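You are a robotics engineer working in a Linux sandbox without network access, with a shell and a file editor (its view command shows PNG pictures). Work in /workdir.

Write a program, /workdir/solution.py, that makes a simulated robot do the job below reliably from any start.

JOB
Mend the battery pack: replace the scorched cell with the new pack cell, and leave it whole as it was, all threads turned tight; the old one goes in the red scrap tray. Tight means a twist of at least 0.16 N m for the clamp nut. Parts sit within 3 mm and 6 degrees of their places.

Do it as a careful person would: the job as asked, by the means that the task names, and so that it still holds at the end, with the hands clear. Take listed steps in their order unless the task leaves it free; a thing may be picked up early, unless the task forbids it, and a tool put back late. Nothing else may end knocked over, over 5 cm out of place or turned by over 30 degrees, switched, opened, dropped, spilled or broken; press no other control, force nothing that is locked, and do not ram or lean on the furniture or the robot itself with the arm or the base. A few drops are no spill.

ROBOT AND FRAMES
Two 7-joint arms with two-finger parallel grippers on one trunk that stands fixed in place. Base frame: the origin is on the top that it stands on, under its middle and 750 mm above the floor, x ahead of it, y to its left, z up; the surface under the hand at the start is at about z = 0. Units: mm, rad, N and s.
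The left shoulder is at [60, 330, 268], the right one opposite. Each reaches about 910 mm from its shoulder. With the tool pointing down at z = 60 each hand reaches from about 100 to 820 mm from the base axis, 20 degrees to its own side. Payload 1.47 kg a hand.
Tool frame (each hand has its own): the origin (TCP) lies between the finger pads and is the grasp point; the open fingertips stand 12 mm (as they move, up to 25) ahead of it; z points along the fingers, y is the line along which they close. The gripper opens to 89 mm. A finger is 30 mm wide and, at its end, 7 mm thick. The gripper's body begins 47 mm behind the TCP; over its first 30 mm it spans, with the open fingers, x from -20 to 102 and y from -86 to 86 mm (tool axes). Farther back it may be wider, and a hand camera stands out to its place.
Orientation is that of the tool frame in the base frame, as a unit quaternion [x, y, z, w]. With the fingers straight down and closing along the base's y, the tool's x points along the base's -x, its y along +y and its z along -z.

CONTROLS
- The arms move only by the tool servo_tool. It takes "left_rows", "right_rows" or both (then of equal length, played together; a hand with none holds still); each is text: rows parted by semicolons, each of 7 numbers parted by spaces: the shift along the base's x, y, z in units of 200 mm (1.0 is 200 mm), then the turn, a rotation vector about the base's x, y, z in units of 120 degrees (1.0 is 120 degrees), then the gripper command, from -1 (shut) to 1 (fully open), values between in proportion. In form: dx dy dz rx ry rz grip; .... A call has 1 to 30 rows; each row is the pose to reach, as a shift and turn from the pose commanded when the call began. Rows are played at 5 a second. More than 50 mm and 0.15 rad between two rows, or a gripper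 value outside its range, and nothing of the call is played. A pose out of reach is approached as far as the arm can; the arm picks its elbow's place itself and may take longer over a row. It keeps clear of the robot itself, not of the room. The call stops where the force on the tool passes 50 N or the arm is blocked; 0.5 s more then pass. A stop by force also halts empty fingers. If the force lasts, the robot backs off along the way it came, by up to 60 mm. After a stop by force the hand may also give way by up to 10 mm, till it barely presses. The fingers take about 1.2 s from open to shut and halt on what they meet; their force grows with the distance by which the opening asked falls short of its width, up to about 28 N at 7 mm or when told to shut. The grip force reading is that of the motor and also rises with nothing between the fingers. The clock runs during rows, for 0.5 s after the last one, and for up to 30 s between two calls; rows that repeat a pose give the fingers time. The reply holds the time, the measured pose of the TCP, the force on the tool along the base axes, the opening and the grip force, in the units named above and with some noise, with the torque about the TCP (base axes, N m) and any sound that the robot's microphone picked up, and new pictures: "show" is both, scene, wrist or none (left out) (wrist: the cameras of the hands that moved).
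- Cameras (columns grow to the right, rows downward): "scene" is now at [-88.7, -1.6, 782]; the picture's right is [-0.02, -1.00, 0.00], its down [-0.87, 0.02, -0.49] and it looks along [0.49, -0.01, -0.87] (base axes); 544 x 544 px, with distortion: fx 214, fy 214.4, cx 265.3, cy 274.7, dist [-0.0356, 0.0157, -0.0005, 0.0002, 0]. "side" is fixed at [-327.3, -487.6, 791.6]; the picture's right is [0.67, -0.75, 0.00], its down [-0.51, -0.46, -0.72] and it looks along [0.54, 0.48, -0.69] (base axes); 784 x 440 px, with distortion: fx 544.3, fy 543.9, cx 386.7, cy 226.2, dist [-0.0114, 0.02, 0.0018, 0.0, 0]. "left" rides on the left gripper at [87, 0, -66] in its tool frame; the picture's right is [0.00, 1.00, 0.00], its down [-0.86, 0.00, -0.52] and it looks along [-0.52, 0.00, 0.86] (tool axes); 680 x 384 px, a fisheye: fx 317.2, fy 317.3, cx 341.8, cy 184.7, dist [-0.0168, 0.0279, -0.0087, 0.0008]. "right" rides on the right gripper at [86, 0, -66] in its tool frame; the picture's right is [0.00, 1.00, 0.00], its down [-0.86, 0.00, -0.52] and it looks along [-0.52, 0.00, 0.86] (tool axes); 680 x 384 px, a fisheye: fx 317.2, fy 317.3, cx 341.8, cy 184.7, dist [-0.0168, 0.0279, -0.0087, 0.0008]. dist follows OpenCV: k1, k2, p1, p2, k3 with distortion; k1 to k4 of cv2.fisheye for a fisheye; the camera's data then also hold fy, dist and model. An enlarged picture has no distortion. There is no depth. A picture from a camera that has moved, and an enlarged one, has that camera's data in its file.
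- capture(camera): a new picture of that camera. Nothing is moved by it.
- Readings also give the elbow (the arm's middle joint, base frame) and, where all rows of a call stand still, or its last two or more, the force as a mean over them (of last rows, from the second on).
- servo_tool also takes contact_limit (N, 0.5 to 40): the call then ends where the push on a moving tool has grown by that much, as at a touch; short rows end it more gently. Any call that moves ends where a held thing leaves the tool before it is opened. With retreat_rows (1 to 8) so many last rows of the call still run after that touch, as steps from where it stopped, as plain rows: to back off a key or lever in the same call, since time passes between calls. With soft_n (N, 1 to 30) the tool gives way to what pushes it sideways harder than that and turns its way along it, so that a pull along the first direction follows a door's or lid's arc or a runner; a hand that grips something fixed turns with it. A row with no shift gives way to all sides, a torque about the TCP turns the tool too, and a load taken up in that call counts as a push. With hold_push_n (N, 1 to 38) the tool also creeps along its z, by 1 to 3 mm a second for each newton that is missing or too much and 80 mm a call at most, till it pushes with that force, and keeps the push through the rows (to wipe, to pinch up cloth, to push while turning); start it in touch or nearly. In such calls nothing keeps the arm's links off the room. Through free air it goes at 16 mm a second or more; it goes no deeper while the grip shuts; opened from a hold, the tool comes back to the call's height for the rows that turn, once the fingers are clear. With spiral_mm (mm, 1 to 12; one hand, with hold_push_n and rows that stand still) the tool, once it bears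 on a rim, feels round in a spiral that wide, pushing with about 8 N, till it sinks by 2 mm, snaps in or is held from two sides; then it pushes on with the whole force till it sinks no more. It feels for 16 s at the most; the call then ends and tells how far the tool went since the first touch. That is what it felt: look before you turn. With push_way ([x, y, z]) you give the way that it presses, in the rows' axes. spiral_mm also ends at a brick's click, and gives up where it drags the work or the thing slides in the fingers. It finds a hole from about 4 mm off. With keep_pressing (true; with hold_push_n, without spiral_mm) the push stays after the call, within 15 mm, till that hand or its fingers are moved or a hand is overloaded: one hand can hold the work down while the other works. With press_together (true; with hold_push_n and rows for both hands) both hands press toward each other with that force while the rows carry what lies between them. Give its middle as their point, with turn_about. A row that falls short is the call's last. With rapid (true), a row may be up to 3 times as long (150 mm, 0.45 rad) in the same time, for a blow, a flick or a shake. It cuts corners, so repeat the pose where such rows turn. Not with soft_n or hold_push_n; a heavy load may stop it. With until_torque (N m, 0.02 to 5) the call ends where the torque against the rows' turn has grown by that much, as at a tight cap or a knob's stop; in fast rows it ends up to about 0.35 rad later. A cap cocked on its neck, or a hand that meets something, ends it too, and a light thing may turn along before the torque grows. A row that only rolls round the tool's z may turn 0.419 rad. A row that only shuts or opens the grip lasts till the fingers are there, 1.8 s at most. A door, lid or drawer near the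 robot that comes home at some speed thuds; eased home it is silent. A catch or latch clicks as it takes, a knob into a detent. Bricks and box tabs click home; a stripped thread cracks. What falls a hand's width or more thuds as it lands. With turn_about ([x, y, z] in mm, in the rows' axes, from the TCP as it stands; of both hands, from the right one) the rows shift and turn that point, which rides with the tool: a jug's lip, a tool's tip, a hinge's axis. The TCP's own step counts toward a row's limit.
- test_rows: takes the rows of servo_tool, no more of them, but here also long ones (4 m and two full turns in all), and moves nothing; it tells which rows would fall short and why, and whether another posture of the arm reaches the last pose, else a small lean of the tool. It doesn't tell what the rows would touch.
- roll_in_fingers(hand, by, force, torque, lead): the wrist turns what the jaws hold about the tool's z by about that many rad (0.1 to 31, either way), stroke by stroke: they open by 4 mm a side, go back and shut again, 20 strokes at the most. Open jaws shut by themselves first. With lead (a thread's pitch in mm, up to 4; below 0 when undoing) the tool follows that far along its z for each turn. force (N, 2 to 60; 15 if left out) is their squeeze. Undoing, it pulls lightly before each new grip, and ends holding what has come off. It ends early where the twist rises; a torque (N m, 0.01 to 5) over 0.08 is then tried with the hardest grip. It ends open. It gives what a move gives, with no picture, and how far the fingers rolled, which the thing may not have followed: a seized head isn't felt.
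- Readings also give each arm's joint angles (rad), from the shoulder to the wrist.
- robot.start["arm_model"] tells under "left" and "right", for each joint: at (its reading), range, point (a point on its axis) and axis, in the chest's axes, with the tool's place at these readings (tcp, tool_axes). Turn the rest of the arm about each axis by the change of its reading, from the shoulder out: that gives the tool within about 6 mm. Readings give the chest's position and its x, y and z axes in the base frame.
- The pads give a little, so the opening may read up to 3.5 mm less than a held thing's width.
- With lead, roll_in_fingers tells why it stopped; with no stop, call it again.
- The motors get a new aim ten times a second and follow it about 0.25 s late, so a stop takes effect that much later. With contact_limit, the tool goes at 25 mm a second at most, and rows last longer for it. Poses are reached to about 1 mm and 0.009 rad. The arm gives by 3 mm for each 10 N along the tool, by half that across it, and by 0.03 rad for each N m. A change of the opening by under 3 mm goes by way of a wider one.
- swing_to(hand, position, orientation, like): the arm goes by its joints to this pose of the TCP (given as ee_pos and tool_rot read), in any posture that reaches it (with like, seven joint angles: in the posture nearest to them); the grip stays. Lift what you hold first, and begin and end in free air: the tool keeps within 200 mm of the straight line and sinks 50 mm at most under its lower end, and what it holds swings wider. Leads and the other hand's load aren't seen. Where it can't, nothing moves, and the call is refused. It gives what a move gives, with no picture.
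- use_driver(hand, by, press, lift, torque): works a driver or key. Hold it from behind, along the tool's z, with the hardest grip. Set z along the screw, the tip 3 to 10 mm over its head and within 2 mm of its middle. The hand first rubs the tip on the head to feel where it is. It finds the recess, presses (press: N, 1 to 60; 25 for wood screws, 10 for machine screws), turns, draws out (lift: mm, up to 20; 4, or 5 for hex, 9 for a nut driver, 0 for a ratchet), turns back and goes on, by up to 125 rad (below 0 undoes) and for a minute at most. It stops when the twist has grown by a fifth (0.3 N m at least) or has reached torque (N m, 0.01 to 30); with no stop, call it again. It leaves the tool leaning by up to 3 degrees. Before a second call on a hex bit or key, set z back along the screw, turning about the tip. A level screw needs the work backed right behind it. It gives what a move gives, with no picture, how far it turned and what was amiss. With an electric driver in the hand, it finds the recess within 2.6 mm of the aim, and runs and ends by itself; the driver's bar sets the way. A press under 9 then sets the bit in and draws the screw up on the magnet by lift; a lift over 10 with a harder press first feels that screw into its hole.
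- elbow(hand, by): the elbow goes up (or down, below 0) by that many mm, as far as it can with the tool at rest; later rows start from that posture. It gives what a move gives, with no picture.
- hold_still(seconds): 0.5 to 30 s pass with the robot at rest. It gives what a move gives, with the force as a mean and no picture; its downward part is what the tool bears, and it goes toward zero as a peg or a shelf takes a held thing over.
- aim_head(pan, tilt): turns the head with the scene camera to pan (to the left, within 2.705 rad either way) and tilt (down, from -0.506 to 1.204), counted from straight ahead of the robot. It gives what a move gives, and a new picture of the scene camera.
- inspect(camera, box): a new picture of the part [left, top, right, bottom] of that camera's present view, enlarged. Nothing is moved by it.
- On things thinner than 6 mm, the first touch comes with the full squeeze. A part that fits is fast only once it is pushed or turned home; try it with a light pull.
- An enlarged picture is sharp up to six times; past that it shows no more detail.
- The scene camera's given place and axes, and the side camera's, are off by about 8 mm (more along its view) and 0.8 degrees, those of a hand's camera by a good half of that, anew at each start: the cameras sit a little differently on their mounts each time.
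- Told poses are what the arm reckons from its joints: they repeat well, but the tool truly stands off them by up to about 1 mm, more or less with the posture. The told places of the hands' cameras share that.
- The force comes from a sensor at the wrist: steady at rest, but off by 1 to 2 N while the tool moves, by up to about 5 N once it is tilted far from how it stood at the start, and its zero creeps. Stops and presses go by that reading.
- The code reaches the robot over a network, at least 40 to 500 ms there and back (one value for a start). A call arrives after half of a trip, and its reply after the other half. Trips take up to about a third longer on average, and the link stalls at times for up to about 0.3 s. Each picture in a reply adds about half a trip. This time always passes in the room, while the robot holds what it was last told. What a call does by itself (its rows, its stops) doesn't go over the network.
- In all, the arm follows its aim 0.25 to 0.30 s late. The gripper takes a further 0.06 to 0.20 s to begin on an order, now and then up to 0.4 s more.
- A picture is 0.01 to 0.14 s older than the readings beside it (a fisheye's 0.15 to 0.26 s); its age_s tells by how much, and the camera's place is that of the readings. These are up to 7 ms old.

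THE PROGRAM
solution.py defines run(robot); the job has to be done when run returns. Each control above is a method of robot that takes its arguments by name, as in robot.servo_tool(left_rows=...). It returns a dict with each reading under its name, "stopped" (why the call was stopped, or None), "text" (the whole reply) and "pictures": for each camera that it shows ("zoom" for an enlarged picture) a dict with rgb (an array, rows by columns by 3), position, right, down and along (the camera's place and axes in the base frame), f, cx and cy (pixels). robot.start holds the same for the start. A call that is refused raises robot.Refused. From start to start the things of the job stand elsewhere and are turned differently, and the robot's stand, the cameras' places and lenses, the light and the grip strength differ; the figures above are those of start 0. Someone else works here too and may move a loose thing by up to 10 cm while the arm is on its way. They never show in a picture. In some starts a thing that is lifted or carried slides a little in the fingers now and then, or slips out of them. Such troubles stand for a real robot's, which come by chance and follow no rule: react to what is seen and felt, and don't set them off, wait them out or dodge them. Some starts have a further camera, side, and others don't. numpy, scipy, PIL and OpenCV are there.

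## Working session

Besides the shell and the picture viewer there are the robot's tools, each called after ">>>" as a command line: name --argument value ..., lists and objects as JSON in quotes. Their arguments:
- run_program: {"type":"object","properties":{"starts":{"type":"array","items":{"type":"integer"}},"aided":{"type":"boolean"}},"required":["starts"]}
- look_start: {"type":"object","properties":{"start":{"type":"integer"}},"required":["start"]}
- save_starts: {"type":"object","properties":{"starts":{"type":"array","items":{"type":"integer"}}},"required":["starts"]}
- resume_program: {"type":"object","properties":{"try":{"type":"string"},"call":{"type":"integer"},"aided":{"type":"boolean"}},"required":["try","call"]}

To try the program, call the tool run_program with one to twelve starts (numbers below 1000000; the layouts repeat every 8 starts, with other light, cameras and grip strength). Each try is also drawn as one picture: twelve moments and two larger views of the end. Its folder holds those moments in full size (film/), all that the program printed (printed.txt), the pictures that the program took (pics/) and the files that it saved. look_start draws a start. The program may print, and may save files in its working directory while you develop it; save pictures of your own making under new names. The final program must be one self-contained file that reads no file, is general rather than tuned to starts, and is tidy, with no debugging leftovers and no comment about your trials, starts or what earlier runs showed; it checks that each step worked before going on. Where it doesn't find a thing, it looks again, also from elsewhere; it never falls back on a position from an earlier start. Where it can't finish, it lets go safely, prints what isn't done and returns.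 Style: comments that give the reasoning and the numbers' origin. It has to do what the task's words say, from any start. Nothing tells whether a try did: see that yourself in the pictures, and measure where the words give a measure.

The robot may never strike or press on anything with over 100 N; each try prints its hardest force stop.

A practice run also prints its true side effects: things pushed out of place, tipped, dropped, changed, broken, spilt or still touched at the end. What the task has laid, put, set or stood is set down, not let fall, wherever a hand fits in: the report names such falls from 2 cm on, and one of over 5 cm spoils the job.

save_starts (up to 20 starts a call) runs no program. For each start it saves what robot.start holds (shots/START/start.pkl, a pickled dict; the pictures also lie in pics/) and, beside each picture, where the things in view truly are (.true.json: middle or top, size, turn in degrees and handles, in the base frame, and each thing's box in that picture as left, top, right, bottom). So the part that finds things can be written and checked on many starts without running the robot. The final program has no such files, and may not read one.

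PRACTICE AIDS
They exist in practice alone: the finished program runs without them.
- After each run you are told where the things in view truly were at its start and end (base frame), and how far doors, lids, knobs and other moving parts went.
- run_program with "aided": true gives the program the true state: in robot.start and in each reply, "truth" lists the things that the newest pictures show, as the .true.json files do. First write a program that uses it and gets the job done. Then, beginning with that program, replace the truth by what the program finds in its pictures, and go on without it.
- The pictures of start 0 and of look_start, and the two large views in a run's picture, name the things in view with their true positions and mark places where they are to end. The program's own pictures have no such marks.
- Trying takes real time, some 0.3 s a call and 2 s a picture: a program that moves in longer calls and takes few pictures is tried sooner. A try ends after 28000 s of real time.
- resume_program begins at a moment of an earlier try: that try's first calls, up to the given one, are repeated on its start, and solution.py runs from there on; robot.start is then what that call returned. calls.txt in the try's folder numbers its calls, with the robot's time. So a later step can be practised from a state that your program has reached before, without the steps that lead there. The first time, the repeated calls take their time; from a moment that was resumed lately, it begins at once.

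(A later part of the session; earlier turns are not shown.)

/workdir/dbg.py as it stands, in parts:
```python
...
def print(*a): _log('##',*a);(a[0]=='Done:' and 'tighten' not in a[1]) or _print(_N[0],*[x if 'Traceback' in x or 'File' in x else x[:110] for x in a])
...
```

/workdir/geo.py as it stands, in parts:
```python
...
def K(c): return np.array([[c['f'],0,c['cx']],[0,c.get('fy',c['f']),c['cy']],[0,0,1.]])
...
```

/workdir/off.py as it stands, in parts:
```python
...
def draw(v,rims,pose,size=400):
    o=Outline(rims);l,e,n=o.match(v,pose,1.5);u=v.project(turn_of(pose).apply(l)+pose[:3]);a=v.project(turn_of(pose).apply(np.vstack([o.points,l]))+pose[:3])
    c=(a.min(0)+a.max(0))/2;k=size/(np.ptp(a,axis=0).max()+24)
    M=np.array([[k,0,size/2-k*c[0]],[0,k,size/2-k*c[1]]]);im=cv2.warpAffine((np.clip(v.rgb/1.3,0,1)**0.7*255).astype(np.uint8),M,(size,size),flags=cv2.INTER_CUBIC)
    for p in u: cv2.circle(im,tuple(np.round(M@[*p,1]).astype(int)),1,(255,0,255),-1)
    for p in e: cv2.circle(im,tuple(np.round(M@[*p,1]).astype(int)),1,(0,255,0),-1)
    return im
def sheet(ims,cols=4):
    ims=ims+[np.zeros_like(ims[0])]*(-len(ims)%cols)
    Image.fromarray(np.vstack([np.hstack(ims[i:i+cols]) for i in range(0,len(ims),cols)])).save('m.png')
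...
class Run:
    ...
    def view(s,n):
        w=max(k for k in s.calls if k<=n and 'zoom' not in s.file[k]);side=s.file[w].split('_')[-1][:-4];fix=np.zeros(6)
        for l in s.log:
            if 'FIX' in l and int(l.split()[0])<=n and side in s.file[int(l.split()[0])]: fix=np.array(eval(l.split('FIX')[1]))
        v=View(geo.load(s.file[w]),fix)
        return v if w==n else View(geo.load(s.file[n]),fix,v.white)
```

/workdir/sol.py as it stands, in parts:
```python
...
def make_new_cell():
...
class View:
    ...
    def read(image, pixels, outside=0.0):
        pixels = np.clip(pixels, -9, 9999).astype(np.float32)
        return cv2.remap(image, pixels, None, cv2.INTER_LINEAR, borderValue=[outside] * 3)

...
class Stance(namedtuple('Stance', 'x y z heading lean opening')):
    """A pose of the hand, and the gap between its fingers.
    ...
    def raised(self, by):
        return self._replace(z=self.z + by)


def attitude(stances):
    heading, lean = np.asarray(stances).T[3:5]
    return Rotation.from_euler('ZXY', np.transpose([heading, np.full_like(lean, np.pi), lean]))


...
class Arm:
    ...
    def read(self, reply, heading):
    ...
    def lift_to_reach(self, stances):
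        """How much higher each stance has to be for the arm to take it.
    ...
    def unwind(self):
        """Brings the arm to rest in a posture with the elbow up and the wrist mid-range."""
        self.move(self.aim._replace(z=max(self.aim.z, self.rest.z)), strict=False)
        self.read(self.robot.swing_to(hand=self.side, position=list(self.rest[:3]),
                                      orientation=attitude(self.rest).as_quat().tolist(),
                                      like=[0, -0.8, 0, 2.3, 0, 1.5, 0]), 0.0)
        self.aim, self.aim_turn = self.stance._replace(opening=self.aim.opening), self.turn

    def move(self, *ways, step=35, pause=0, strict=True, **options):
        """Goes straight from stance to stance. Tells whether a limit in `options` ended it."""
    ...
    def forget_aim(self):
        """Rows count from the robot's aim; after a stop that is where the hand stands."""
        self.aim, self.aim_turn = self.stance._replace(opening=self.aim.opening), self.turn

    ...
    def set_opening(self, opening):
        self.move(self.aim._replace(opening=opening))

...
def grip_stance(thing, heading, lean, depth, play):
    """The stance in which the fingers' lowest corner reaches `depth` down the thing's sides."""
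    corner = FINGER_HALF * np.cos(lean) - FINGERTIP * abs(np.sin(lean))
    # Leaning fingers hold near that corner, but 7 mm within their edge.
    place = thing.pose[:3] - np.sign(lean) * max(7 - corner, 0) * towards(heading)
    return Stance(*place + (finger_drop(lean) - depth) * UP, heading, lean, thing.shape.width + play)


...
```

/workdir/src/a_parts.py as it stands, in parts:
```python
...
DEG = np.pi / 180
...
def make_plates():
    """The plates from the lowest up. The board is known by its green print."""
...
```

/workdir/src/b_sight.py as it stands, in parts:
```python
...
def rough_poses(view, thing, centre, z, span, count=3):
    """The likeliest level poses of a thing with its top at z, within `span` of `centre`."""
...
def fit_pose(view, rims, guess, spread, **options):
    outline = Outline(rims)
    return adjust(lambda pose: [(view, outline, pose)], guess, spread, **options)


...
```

```bash
cd /workdir && python3 - <<'E'
from off import *
b=make_plates()[2];ims=[]
for d,ns,p in (('32',(134,139,140),[122.7,43.7,97,96.1*DEG,0,0]),('37',(288,296,297),[143,27,97,85*DEG,0,0])):
    r=Run('runs/023_start'+d);p=np.array(p)
    for n in ns:
        v=r.view(n);ims.append(draw(v,b.rims,p,500));print(fit_pose(v,b.rims,p,(5,5,5,.1,0,0)),rough_poses(v,b,p,97,110),v.white)
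sheet(ims,3)
E
```

```text
(array([124.07,  45.62,  98.79,   1.68,   0.  ,   0.  ]), np.float64(0.3068181818181818)) [array([124.7 ,  45.7 ,  97.  ,   1.68,   0.  ,   0.  ]), array([120.7 ,  71.7 ,  97.  ,   1.68,   0.  ,   0.  ]), array([126.7 ,  19.7 ,  97.  ,   1.68,   0.  ,   0.  ])] [178. 175. 157.]
(array([124.11,  45.27,  99.17,   1.68,   0.  ,   0.  ]), np.float64(0.38636363636363635)) [array([124.7 ,  47.7 ,  97.  ,   1.68,   0.  ,   0.  ]), array([126.7 ,  21.7 ,  97.  ,   1.68,   0.  ,   0.  ]), array([120.7 ,  73.7 ,  97.  ,   1.68,   0.  ,   0.  ])] [188. 184. 166.]
(array([123.87,  45.96,  98.3 ,   1.68,   0.  ,   0.  ]), np.float64(0.9204545454545454)) [array([124.7 ,  45.7 ,  97.  ,   1.68,   0.  ,   0.  ]), array([120.7 ,  71.7 ,  97.  ,   1.68,   0.  ,   0.  ]), array([126.7 ,  19.7 ,  97.  ,   1.68,   0.  ,   0.  ])] [188. 184. 166.]
(array([138.37,  23.76,  98.08,   1.49,   0.  ,   0.  ]), np.float64(0.19318181818181818)) [array([139.  ,  23.  ,  97.  ,   1.47,   0.  ,   0.  ]), array([135.  ,  -3.  ,  97.  ,   1.47,   0.  ,   0.  ]), array([141.  ,  49.  ,  97.  ,   1.47,   0.  ,   0.  ])] [191. 184. 169.]
(array([138.34,  23.77,  98.18,   1.48,   0.  ,   0.  ]), np.float64(0.22727272727272727)) [array([139.  ,  23.  ,  97.  ,   1.47,   0.  ,   0.  ]), array([135.  ,  -9.  ,  97.  ,   1.47,   0.  ,   0.  ]), array([141.  ,  49.  ,  97.  ,   1.47,   0.  ,   0.  ])] [187. 180. 166.]
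(array([138.62,  23.43,  98.47,   1.48,   0.  ,   0.  ]), np.float64(0.8863636363636364)) [array([139.  ,  23.  ,  97.  ,   1.47,   0.  ,   0.  ]), array([135.  , -11.  ,  97.  ,   1.47,   0.  ,   0.  ]), array([141.  ,  49.  ,  97.  ,   1.47,   0.  ,   0.  ])] [187. 180. 166.]
```

View /workdir/m.png

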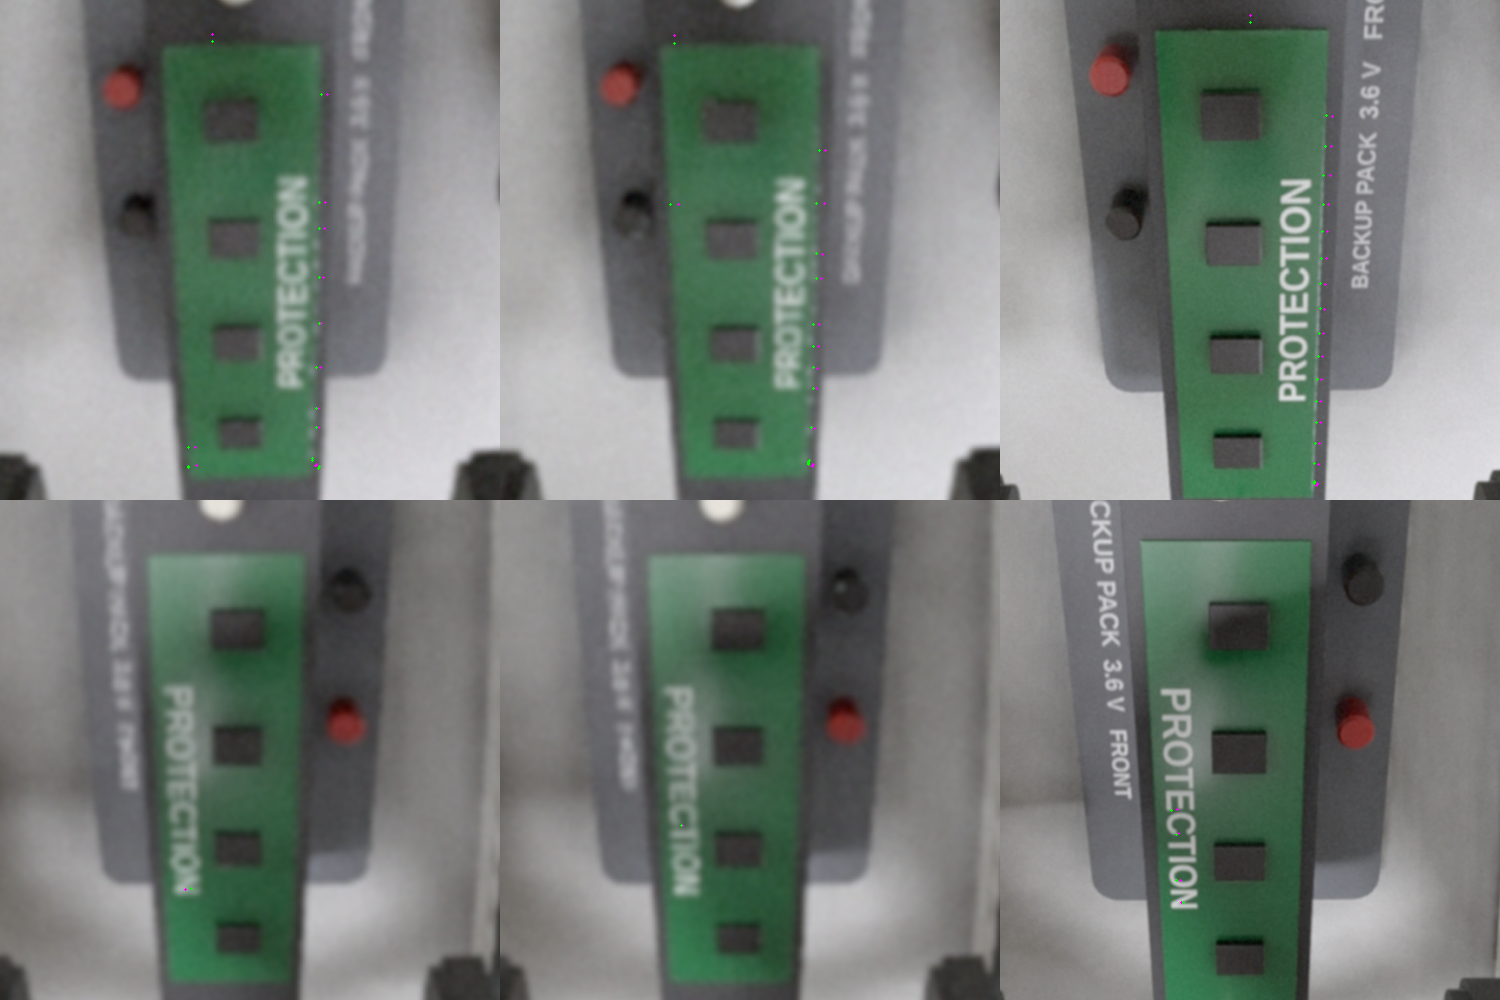

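```bash
cd /workdir && cat > x3.py <<'E'

def run(robot):
    np.set_printoptions(precision=2,suppress=True,linewidth=220)
    arm=Arm(robot,'left');arm.unwind()
    f=open('log.txt','w')
    cell=make_new_cell()
    def rows(ss):
        out=[]
        for row in ss:
            turn=(attitude(row)*arm.aim_turn.inv()).as_rotvec();out.append(' '.join('%.4f'%v for v in [*(row.point-arm.aim.point)/200,*turn/(120*DEG),-0.3]))
        return ';'.join(out)
    for x in (170,185,200):
      cell.pose=np.array([x,324,69,0,0,0.]);print('x',x)
      for h in (0,-30,-60,-90,-120,-160,45,90):
        arm.move(Stance(x,324,270,h*DEG,0,32));line=[]
        for l in (30,15,0,-10,-20,-30,-40):
            g=grip_stance(cell,h*DEG,l*DEG,15,14)
            r=robot.test_rows(left_rows=rows([g.raised(100),g]));f.write(f'{x} {h} {l} {r}\n')
            line.append('%d:%s%s'%(l,'Y' if arm.lift_to_reach(np.array([g]))[0]<=0 else 'n',len(r['text'])))
        print(h,*line)
E
cat sol.py x3.py > solution.py
```

```text
(no output)
```

>>> run_program --starts '[31]' --aided true

```text
start 31: the program ran to its end; ended at 85 s after 194 calls; force stops 0; side effects: none; picture: runs/024_start31/film.png
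truly, at the start (base frame, mm): battery pack base middle [125.0, 14.0, 59.0], turned -82.0 degrees; pack cell middle [120.0, 52.0, 42.0], turned -82.0 degrees; pack cell middle [123.0, 27.0, 42.0], turned -82.0 degrees; pack cell middle [170.0, 324.0, 37.0], turned -109.0 degrees; pack cell middle [130.0, -25.0, 42.0], turned -82.0 degrees; cell spacer middle [125.0, 14.0, 60.0], turned -82.0 degrees; copper bus bar middle [125.0, 14.0, 78.0], turned -82.0 degrees; pressure pad middle [125.0, 14.0, 85.0], turned -82.0 degrees; protection board middle [125.0, 14.0, 94.0], turned -82.0 degrees; pack lid middle [125.0, 14.0, 102.0], turned -82.0 degrees; clamp nut middle [117.0, 77.0, 114.0], turned -82.0 degrees; clamp nut middle [133.0, -50.0, 114.0], turned -82.0 degrees; scorched cell middle [127.0, 1.0, 42.0], turned -82.0 degrees; red scrap tray top [223.0, -371.0, 4.0], turned -105.0 degrees; leaflet middle [318.0, 15.0, 133.0], turned -90.0 degrees; dust blower middle [328.0, 335.0, 56.0], turned -85.0 degrees
truly, at the end (base frame, mm): battery pack base middle [125.0, 14.0, 59.0], turned -82.0 degrees; pack cell middle [120.0, 52.0, 42.0], turned -82.0 degrees; pack cell middle [123.0, 27.0, 42.0], turned -82.0 degrees; pack cell middle [170.0, 324.0, 37.0], turned -109.0 degrees; pack cell middle [130.0, -25.0, 42.0], turned -82.0 degrees; cell spacer middle [125.0, 14.0, 60.0], turned -82.0 degrees; copper bus bar middle [125.0, 14.0, 78.0], turned -82.0 degrees; pressure pad middle [125.0, 14.0, 85.0], turned -82.0 degrees; protection board middle [125.0, 14.0, 94.0], turned -82.0 degrees; pack lid middle [125.0, 14.0, 102.0], turned -82.0 degrees; clamp nut middle [117.0, 77.0, 114.0], turned -82.0 degrees; clamp nut middle [133.0, -50.0, 114.0],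 turned -82.0 degrees; scorched cell middle [127.0, 1.0, 42.0], turned -82.0 degrees; red scrap tray top [223.0, -371.0, 4.0], turned -105.0 degrees; dust blower middle [328.0, 335.0, 56.0], turned -85.0 degrees; spares tray middle [170.0, 324.0, 6.0], turned -109.0 degrees
x 170
0 30:n163 15:n238 0:n239 -10:n158 -20:n21 -30:Y21 -40:Y21
-30 30:n163 15:n163 0:n239 -10:n238 -20:n237 -30:Y158 -40:Y21
-60 30:n163 15:n163 0:n161 -10:n163 -20:n158 -30:n158 -40:Y239
-90 30:n163 15:n163 0:n161 -10:n163 -20:n163 -30:n163 -40:n163
-120 30:n163 15:n163 0:n161 -10:n163 -20:n163 -30:n163 -40:n163
-160 30:Y158 15:n242 0:n238 -10:n162 -20:n163 -30:n163 -40:n163
45 30:n163 15:n163 0:n161 -10:n163 -20:n158 -30:Y238 -40:Y236
90 30:n163 15:n163 0:n161 -10:n163 -20:n163 -30:n163 -40:n163
x 185
0 30:n163 15:n244 0:n236 -10:n21 -20:n21 -30:Y21 -40:Y21
-30 30:n244 15:n243 0:n235 -10:n21 -20:n21 -30:Y21 -40:Y21
-60 30:n243 15:n242 0:n167 -10:n21 -20:n21 -30:Y21 -40:Y21
-90 30:n244 15:n244 0:n239 -10:n240 -20:n240 -30:n243 -40:n163
-120 30:Y21 15:n158 0:n239 -10:n241 -20:n242 -30:n243 -40:n242
-160 30:Y21 15:n240 0:n239 -10:n241 -20:n242 -30:n242 -40:n163
45 30:n241 15:n240 0:n167 -10:n21 -20:n21 -30:Y21 -40:Y21
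90 30:n240 15:n239 0:n236 -10:n240 -20:n241 -30:n240 -40:n241
x 200
0 30:n238 15:n244 0:n167 -10:n21 -20:Y21 -30:Y21 -40:Y21
-30 30:n244 15:n243 0:n167 -10:n21 -20:Y21 -30:Y21 -40:Y21
-60 30:n239 15:n167 0:n167 -10:n21 -20:n21 -30:Y21 -40:Y21
-90 30:n21 15:n167 0:n167 -10:n21 -20:n21 -30:n21 -40:Y21
-120 30:Y21 15:n21 0:n167 -10:n167 -20:n236 -30:n242 -40:n242
-160 30:Y21 15:n238 0:n238 -10:n240 -20:n242 -30:n242 -40:n241
45 30:n241 15:n158 0:n167 -10:n21 -20:n21 -30:Y21 -40:Y21
90 30:n21 15:n21 0:n167 -10:n236 -20:n236 -30:n21 -40:n21
```

```bash
cd /workdir && head -21 runs/024_start31/log.txt | cut -c1-420
```

```text
170 0 30 {'stopped': None, 'text': "left hand would fall short: row 1, 2 (row 1: the arm would meet the robot's body; short by 63.0 mm and 0.384 rad; no clear posture reaches the last pose from here)", 'left hand would fall short': "row 1, 2 (row 1: the arm would meet the robot's body; short by 63.0 mm and 0.384 rad; no clear posture reaches the last pose from here)", 'truth': [{'name': 'battery pack base', 'centre':
170 0 15 {'stopped': None, 'text': "left hand would fall short: row 1, 2 (row 1: the arm would meet the robot's body; short by 56.0 mm and 0.175 rad; no clear posture reaches the last pose from here; it does with the tool turned by [0.0, 0.524, 0.0] rad about the base axes)", 'left hand would fall short': "row 1, 2 (row 1: the arm would meet the robot's body; short by 56.0 mm and 0.175 rad; no clear posture reaches t
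170 0 0 {'stopped': None, 'text': "left hand would fall short: row 1, 2 (row 1: the arm would meet the robot's body; short by 47.0 mm and 0.0 rad; no clear posture reaches the last pose from here; it does with the tool turned by [-0.192, 0.192, 0.0] rad about the base axes)", 'left hand would fall short': "row 1, 2 (row 1: the arm would meet the robot's body; short by 47.0 mm and 0.0 rad; no clear posture reaches the
170 0 -10 {'stopped': None, 'text': "left hand would fall short: row 2 (row 2: the arm would meet the robot's body; short by 34.0 mm and 0.0 rad; another posture of the arm reaches the last pose)", 'left hand would fall short': "row 2 (row 2: the arm would meet the robot's body; short by 34.0 mm and 0.0 rad; another posture of the arm reaches the last pose)", 'truth': [{'name': 'battery pack base', 'centre': [125.0, 
170 0 -20 {'stopped': None, 'text': 'every row is in reach', 'every row is in reach': '', 'truth': [{'name': 'battery pack base', 'centre': [125.0, 14.0, 59.0], 'size': [170.0, 90.0, 118.0], 'yaw': -82.0, 'tilt': 0, 'foot_top_z': [0.0, 118.0]}, {'name': 'pack cell', 'centre': [120.0, 52.0, 42.0], 'size': [18.0, 18.0, 65.0], 'yaw': -82.0, 'tilt': 0, 'foot_top_z': [10.0, 75.0]}, {'name': 'pack cell', 'centre': [123.0, 
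170 0 -30 {'stopped': None, 'text': 'every row is in reach', 'every row is in reach': '', 'truth': [{'name': 'battery pack base', 'centre': [125.0, 14.0, 59.0], 'size': [170.0, 90.0, 118.0], 'yaw': -82.0, 'tilt': 0, 'foot_top_z': [0.0, 118.0]}, {'name': 'pack cell', 'centre': [120.0, 52.0, 42.0], 'size': [18.0, 18.0, 65.0], 'yaw': -82.0, 'tilt': 0, 'foot_top_z': [10.0, 75.0]}, {'name': 'pack cell', 'centre': [123.0, 
170 0 -40 {'stopped': None, 'text': 'every row is in reach', 'every row is in reach': '', 'truth': [{'name': 'battery pack base', 'centre': [125.0, 14.0, 59.0], 'size': [170.0, 90.0, 118.0], 'yaw': -82.0, 'tilt': 0, 'foot_top_z': [0.0, 118.0]}, {'name': 'pack cell', 'centre': [120.0, 52.0, 42.0], 'size': [18.0, 18.0, 65.0], 'yaw': -82.0, 'tilt': 0, 'foot_top_z': [10.0, 75.0]}, {'name': 'pack cell', 'centre': [123.0, 
170 -30 30 {'stopped': None, 'text': "left hand would fall short: row 1, 2 (row 1: the arm would meet the robot's body; short by 63.0 mm and 0.384 rad; no clear posture reaches the last pose from here)", 'left hand would fall short': "row 1, 2 (row 1: the arm would meet the robot's body; short by 63.0 mm and 0.384 rad; no clear posture reaches the last pose from here)", 'truth': [{'name': 'battery pack base', 'centre
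170 -30 15 {'stopped': None, 'text': "left hand would fall short: row 1, 2 (row 1: the arm would meet the robot's body; short by 58.0 mm and 0.175 rad; no clear posture reaches the last pose from here)", 'left hand would fall short': "row 1, 2 (row 1: the arm would meet the robot's body; short by 58.0 mm and 0.175 rad; no clear posture reaches the last pose from here)", 'truth': [{'name': 'battery pack base', 'centre
170 -30 0 {'stopped': None, 'text': "left hand would fall short: row 1, 2 (row 1: the arm would meet the robot's body; short by 50.0 mm and 0.0 rad; no clear posture reaches the last pose from here; it does with the tool turned by [-0.454, 0.262, 0.0] rad about the base axes)", 'left hand would fall short': "row 1, 2 (row 1: the arm would meet the robot's body; short by 50.0 mm and 0.0 rad; no clear posture reaches t
170 -30 -10 {'stopped': None, 'text': "left hand would fall short: row 2 (row 2: the arm would meet the robot's body; short by 38.0 mm and 0.0 rad; no clear posture reaches the last pose from here; it does with the tool turned by [-0.454, 0.262, 0.087] rad about the base axes)", 'left hand would fall short': "row 2 (row 2: the arm would meet the robot's body; short by 38.0 mm and 0.0 rad; no clear posture reaches the
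170 -30 -20 {'stopped': None, 'text': "left hand would fall short: row 2 (row 2: the arm would meet the robot's body; short by 28.0 mm and 0.0 rad; no clear posture reaches the last pose from here; it does with the tool turned by [-0.244, -0.07, 0.07] rad about the base axes)", 'left hand would fall short': "row 2 (row 2: the arm would meet the robot's body; short by 28.0 mm and 0.0 rad; no clear posture reaches the 
170 -30 -30 {'stopped': None, 'text': "left hand would fall short: row 2 (row 2: the arm would meet the robot's body; short by 15.0 mm and 0.0 rad; another posture of the arm reaches the last pose)", 'left hand would fall short': "row 2 (row 2: the arm would meet the robot's body; short by 15.0 mm and 0.0 rad; another posture of the arm reaches the last pose)", 'truth': [{'name': 'battery pack base', 'centre': [125.0
170 -30 -40 {'stopped': None, 'text': 'every row is in reach', 'every row is in reach': '', 'truth': [{'name': 'battery pack base', 'centre': [125.0, 14.0, 59.0], 'size': [170.0, 90.0, 118.0], 'yaw': -82.0, 'tilt': 0, 'foot_top_z': [0.0, 118.0]}, {'name': 'pack cell', 'centre': [120.0, 52.0, 42.0], 'size': [18.0, 18.0, 65.0], 'yaw': -82.0, 'tilt': 0, 'foot_top_z': [10.0, 75.0]}, {'name': 'pack cell', 'centre': [123.0
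170 -60 30 {'stopped': None, 'text': "left hand would fall short: row 1, 2 (row 1: the arm would meet the robot's body; short by 75.0 mm and 0.436 rad; no clear posture reaches the last pose from here)", 'left hand would fall short': "row 1, 2 (row 1: the arm would meet the robot's body; short by 75.0 mm and 0.436 rad; no clear posture reaches the last pose from here)", 'truth': [{'name': 'battery pack base', 'centre
170 -60 15 {'stopped': None, 'text': "left hand would fall short: row 1, 2 (row 1: the arm would meet the robot's body; short by 73.0 mm and 0.227 rad; no clear posture reaches the last pose from here)", 'left hand would fall short': "row 1, 2 (row 1: the arm would meet the robot's body; short by 73.0 mm and 0.227 rad; no clear posture reaches the last pose from here)", 'truth': [{'name': 'battery pack base', 'centre
170 -60 0 {'stopped': None, 'text': "left hand would fall short: row 1, 2 (row 1: the arm would meet the robot's body; short by 68.0 mm and 0.0 rad; no clear posture reaches the last pose from here)", 'left hand would fall short': "row 1, 2 (row 1: the arm would meet the robot's body; short by 68.0 mm and 0.0 rad; no clear posture reaches the last pose from here)", 'truth': [{'name': 'battery pack base', 'centre': [1
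170 -60 -10 {'stopped': None, 'text': "left hand would fall short: row 1, 2 (row 1: the arm would meet the robot's body; short by 62.0 mm and 0.122 rad; no clear posture reaches the last pose from here)", 'left hand would fall short': "row 1, 2 (row 1: the arm would meet the robot's body; short by 62.0 mm and 0.122 rad; no clear posture reaches the last pose from here)", 'truth': [{'name': 'battery pack base', 'centr
170 -60 -20 {'stopped': None, 'text': "left hand would fall short: row 2 (row 2: the arm would meet the robot's body; short by 29.0 mm and 0.0 rad; no clear posture reaches the last pose from here)", 'left hand would fall short': "row 2 (row 2: the arm would meet the robot's body; short by 29.0 mm and 0.0 rad; no clear posture reaches the last pose from here)", 'truth': [{'name': 'battery pack base', 'centre': [125.0
170 -60 -30 {'stopped': None, 'text': "left hand would fall short: row 2 (row 2: the arm would meet the robot's body; short by 24.0 mm and 0.0 rad; no clear posture reaches the last pose from here)", 'left hand would fall short': "row 2 (row 2: the arm would meet the robot's body; short by 24.0 mm and 0.0 rad; no clear posture reaches the last pose from here)", 'truth': [{'name': 'battery pack base', 'centre': [125.0
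170 -60 -40 {'stopped': None, 'text': "left hand would fall short: row 2 (row 2: the arm would meet the robot's body; short by 19.0 mm and 0.0 rad; no clear posture reaches the last pose from here; it does with the tool turned by [0.105, -0.175, -0.175] rad about the base axes)", 'left hand would fall short': "row 2 (row 2: the arm would meet the robot's body; short by 19.0 mm and 0.0 rad; no clear posture reaches th
```

```bash
cd /workdir && python3 - <<'E'
from off import *
import collections
cell=make_new_cell();S=[];ok=[];why=collections.Counter();K=[]
for l in open('runs/024_start31/log.txt'):
    x,h,le=map(int,l.split()[:3]);cell.pose=np.array([x,324,69,0,0,0.])
    m=re.search(r"\(row (\d): (.*?); short by (\S+) mm",l);why[m and (m[1],m[2])]+=1
    if m and 'body' not in m[2]: print(x,h,le,m[2],m[3]);continue
    S.append(grip_stance(cell,h*DEG,le*DEG,15,14));ok.append(not m);K.append((x,h,le))
print(why);S=np.array(S);ok=np.array(ok);res=[]
def dist(pts):
    P=S[:,None,:3]+np.array(pts,float)@attitude(S).inv().as_matrix();return np.hypot(P[...,0]-60,P[...,1]-330).min(1)
for d in range(0,160,10):
  for w in range(0,70,10):
   for u in range(0,50,10):
    r=dist([(a*u,b*w,-d) for a in(-1,1) for b in(-1,1)]);R=r[~ok].max();res.append(((r[ok]>R).sum(),ok.sum(),d,w,u,round(R,1)))
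print(sorted(res)[::-1][:8]);print(sorted([r for r in res if r[3]==r[4]==0])[::-1][:4])
E
```

```text
185 -60 0 joint 2, 4 at its end (1 is at the shoulder) 36.0
185 45 0 joint 2, 4 at its end (1 is at the shoulder) 37.0
200 0 0 joint 2, 4 at its end (1 is at the shoulder) 18.0
200 -30 0 joint 2, 4 at its end (1 is at the shoulder) 18.0
200 -60 15 joint 2, 4 at its end (1 is at the shoulder) 61.0
200 -60 0 joint 2, 4 at its end (1 is at the shoulder) 18.0
200 -90 15 joint 2, 4 at its end (1 is at the shoulder) 12.0
200 -90 0 joint 2, 4 at its end (1 is at the shoulder) 19.0
200 -120 0 joint 2, 4 at its end (1 is at the shoulder) 20.0
200 -120 -10 joint 2, 4 at its end (1 is at the shoulder) 32.0
200 45 0 joint 2, 4 at its end (1 is at the shoulder) 20.0
200 90 0 joint 2, 4 at its end (1 is at the shoulder) 21.0
Counter({('1', "the arm would meet the robot's body"): 86, None: 50, ('2', "the arm would meet the robot's body"): 20, ('2', 'joint 2, 4 at its end (1 is at the shoulder)'): 12})
[(np.int64(30), np.int64(50), 70, 0, 20, np.float64(141.1)), (np.int64(27), np.int64(50), 60, 0, 20, np.float64(140.8)), (np.int64(27), np.int64(50), 50, 10, 20, np.float64(131.1)), (np.int64(25), np.int64(50), 70, 10, 20, np.float64(135.5)), (np.int64(25), np.int64(50), 70, 0, 10, np.float64(148.0)), (np.int64(25), np.int64(50), 60, 10, 20, np.float64(133.0)), (np.int64(25), np.int64(50), 50, 0, 10, np.float64(143.2)), (np.int64(25), np.int64(50), 40, 0, 10, np.float64(140.8))]
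[(np.int64(23), np.int64(50), 80, 0, 0, np.float64(159.5)), (np.int64(22), np.int64(50), 70, 0, 0, np.float64(157.0)), (np.int64(22), np.int64(50), 60, 0, 0, np.float64(154.6)), (np.int64(21), np.int64(50), 100, 0, 0, np.float64(170.4))]
```

```bash
cd /workdir && cat > x4.py <<'E'

def run(robot):
    np.set_printoptions(precision=2,suppress=True,linewidth=220)
    arm=Arm(robot,'right');arm.aim=arm.aim._replace(opening=0)
    def tr():
        r=robot.capture(camera='scene');print([(t['name'][:6],t['centre'][:2],t['yaw']) for t in r['truth'] if t['name'] in('battery pack base','clamp nut')],'hand %.0f'%(arm.stance.heading/DEG))
    def turn(n,step,**o):
        out=[]
        for i in range(n):
            arm.move(arm.aim._replace(heading=arm.aim.heading-step),strict=False,**o);a=arm.twist;f=arm.force
            b=[robot.hold_still(seconds=0.5)['right_torque'][2] for _ in range(2)]
            out.append('%.0f/%.0f/%.0f(%.0f)'%(100*a,100*b[0],100*b[1],f))
        print(*out,arm.stance.point);tr()
    def regrip(h):
        a=arm.aim._replace(opening=34,z=133.5);arm.set_opening(34);arm.move(a._replace(heading=h*DEG));arm.set_opening(0);print('regrip',arm.twist)
    tr()
    for k in range(3): turn(8,0.12)
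    regrip(120)
    for k in range(2): turn(8,0.12,hold_push_n=8)
    regrip(-60)
    for k in range(3): turn(8,-0.12)
    regrip(60)
    r=robot.roll_in_fingers(hand='right',by=12,force=60,torque=0.22,lead=1);print(r['text'][-300:],r['stopped']);arm.read(r,0.5);arm.forget_aim();tr()
    regrip(-60)
    for k in range(2): turn(8,-0.12)
E
cat sol.py x4.py > solution.py
```

```text
(no output)
```

>>> resume_program --try "023_start34" --call 464 --aided true

```text
start 34: the program crashed; ended at 1245 s after 145 calls; force stops 0; side effects: pack lid is still touched; pack nut1 is still touched; picture: runs/025_start34/film.png
truly, at the start (base frame, mm): battery pack base middle [139.0, 31.0, 59.0], turned -95.0 degrees; pack cell middle [142.0, 70.0, 42.0], turned -95.0 degrees; pack cell middle [140.0, 44.0, 42.0], turned -95.0 degrees; pack cell middle [200.0, 304.0, 37.0], turned -57.0 degrees; pack cell middle [135.0, -8.0, 42.0], turned -95.0 degrees; cell spacer middle [139.0, 31.0, 60.0], turned -95.0 degrees; copper bus bar middle [139.0, 31.0, 78.0], turned -95.0 degrees; pressure pad middle [139.0, 31.0, 85.0], turned -95.0 degrees; protection board middle [139.0, 31.0, 94.0], turned -95.0 degrees; pack lid middle [139.0, 31.0, 102.0], turned -95.0 degrees; clamp nut middle [145.0, 95.0, 114.0], turned -95.0 degrees; clamp nut middle [133.0, -33.0, 114.0], turned -95.0 degrees; scorched cell middle [137.0, 18.0, 42.0], turned -95.0 degrees; red scrap tray top [210.0, -330.0, 4.0], turned -106.0 degrees; leaflet middle [318.0, 15.0, 133.0], turned -90.0 degrees; dust blower middle [328.0, 335.0, 56.0], turned -85.0 degrees
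truly, at the end (base frame, mm): battery pack base middle [162.0, 6.0, 59.0], turned -104.0 degrees; pack cell middle [171.0, 45.0, 42.0], turned -104.0 degrees; pack cell middle [165.0, 19.0, 42.0], turned -103.0 degrees; pack cell middle [159.0, -6.0, 42.0], turned -145.0 degrees; pack cell middle [152.0, -31.0, 42.0], turned -103.0 degrees; cell spacer middle [162.0, 6.0, 60.0], turned -104.0 degrees; copper bus bar middle [161.0, 6.0, 78.0], turned -104.0 degrees; pressure pad middle [161.0, 7.0, 85.0], turned -104.0 degrees; protection board middle [161.0, 7.0, 94.0], turned -104.0 degrees; pack lid middle [162.0, 7.0, 102.0], turned -104.0 degrees; clamp nut middle [177.0, 68.0, 114.0], turned -151.0 degrees; clamp nut middle [146.0, -56.0, 114.0], turned 71.0 degrees; scorched cell middle [210.0, -330.0, 37.0], turned -179.0 degrees; red scrap tray top [210.0, -330.0, 4.0], turned -106.0 degrees; output flange middle [28.0, -185.0, 25.0], turned -102.0 degrees; leaflet middle [357.0, 7.0, 133.0], turned -93.0 degrees
[('batter', [137.0, 24.0], -100.0), ('clamp ', [148.0, 87.0], -152.0), ('clamp ', [127.0, -39.0], -172.0)] hand 91
9/4/3(1) 6/-1/-7(-0) 11/0/4(-0) 14/1/3(-0) 11/5/7(-1) 11/8/11(0) 11/4/3(0) 8/3/2(1) [127.9 -39.2 132.6]
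[('batter', [138.0, 24.0], -99.0), ('clamp ', [148.0, 87.0], -152.0), ('clamp ', [127.0, -39.0], 140.0)] hand 36
15/5/3(1) 16/-1/-1(1) 10/6/4(-0) 9/6/5(1) 15/8/10(-1) 19/9/0(-0) 14/9/-2(0) 14/7/9(-1) [127.2 -39.2 132.7]
[('batter', [138.0, 24.0], -100.0), ('clamp ', [148.0, 87.0], -152.0), ('clamp ', [127.0, -39.0], 87.0)] hand -19
20/10/13(-1) 29/21/22(-1) 27/13/11(-1) 25/14/15(0) 17/15/8(-1) 18/15/15(-1) 36/29/24(-0) 25/20/20(-1) [127.9 -37.6 132.8]
[('batter', [147.0, 29.0], -109.0), ('clamp ', [168.0, 89.0], -162.0), ('clamp ', [126.0, -32.0], 66.0)] hand -74
regrip -0.03
21/14/10(7) 41/33/30(6) 37/33/30(8) 26/21/20(6) 20/15/14(9) 36/30/31(6) 40/37/40(4) 30/26/28(5) [128.  -34.4 131.8]
[('batter', [160.0, 26.0], -118.0), ('clamp ', [190.0, 83.0], -170.0), ('clamp ', [130.0, -30.0], 57.0)] hand 65
24/24/22(8) 36/29/25(10) 23/21/19(11) 31/26/25(9) 38/41/39(8) 36/31/30(4) 43/34/28(8) 36/34/35(10) [127.3 -32.1 132.5]
[('batter', [177.0, 20.0], -130.0), ('clamp ', [219.0, 69.0], 179.0), ('clamp ', [137.0, -30.0], 45.0)] hand 11
regrip 0.34
Traceback (most recent call last):
  File "solution.py", line 1301, in run
    for k in range(3): turn(8,-0.12)
                       ~~~~^^^^^^^^^
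  File "solution.py", line 1290, in turn
    arm.move(arm.aim._replace(heading=arm.aim.heading-step),strict=False,**o);a=arm.twist;f=arm.force
    ~~~~~~~~^^^^^^^^^^^^^^^^^^^^^^^^^^^^^^^^^^^^^^^^^^^^^^^^^^^^^^^^^^^^^^^^^
  File "solution.py", line 529, in move
    raise Misfit(f'the {self.side} arm did not get where it was sent')
<run_path>.Misfit: the right arm did not get where it was sent
```

```bash
cd /workdir && cat runs/025_start34/printed.txt
```

```text
[('batter', [137.0, 24.0], -100.0), ('clamp ', [148.0, 87.0], -152.0), ('clamp ', [127.0, -39.0], -172.0)] hand 91
9/4/3(1) 6/-1/-7(-0) 11/0/4(-0) 14/1/3(-0) 11/5/7(-1) 11/8/11(0) 11/4/3(0) 8/3/2(1) [127.9 -39.2 132.6]
[('batter', [138.0, 24.0], -99.0), ('clamp ', [148.0, 87.0], -152.0), ('clamp ', [127.0, -39.0], 140.0)] hand 36
15/5/3(1) 16/-1/-1(1) 10/6/4(-0) 9/6/5(1) 15/8/10(-1) 19/9/0(-0) 14/9/-2(0) 14/7/9(-1) [127.2 -39.2 132.7]
[('batter', [138.0, 24.0], -100.0), ('clamp ', [148.0, 87.0], -152.0), ('clamp ', [127.0, -39.0], 87.0)] hand -19
20/10/13(-1) 29/21/22(-1) 27/13/11(-1) 25/14/15(0) 17/15/8(-1) 18/15/15(-1) 36/29/24(-0) 25/20/20(-1) [127.9 -37.6 132.8]
[('batter', [147.0, 29.0], -109.0), ('clamp ', [168.0, 89.0], -162.0), ('clamp ', [126.0, -32.0], 66.0)] hand -74
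regrip -0.03
21/14/10(7) 41/33/30(6) 37/33/30(8) 26/21/20(6) 20/15/14(9) 36/30/31(6) 40/37/40(4) 30/26/28(5) [128.  -34.4 131.8]
[('batter', [160.0, 26.0], -118.0), ('clamp ', [190.0, 83.0], -170.0), ('clamp ', [130.0, -30.0], 57.0)] hand 65
24/24/22(8) 36/29/25(10) 23/21/19(11) 31/26/25(9) 38/41/39(8) 36/31/30(4) 43/34/28(8) 36/34/35(10) [127.3 -32.1 132.5]
[('batter', [177.0, 20.0], -130.0), ('clamp ', [219.0, 69.0], 179.0), ('clamp ', [137.0, -30.0], 45.0)] hand 11
regrip 0.34
Traceback (most recent call last):
  File "solution.py", line 1301, in run
    for k in range(3): turn(8,-0.12)
                       ~~~~^^^^^^^^^
  File "solution.py", line 1290, in turn
    arm.move(arm.aim._replace(heading=arm.aim.heading-step),strict=False,**o);a=arm.twist;f=arm.force
    ~~~~~~~~^^^^^^^^^^^^^^^^^^^^^^^^^^^^^^^^^^^^^^^^^^^^^^^^^^^^^^^^^^^^^^^^^
  File "solution.py", line 529, in move
    raise Misfit(f'the {self.side} arm did not get where it was sent')
<run_path>.Misfit: the right arm did not get where it was sent
```

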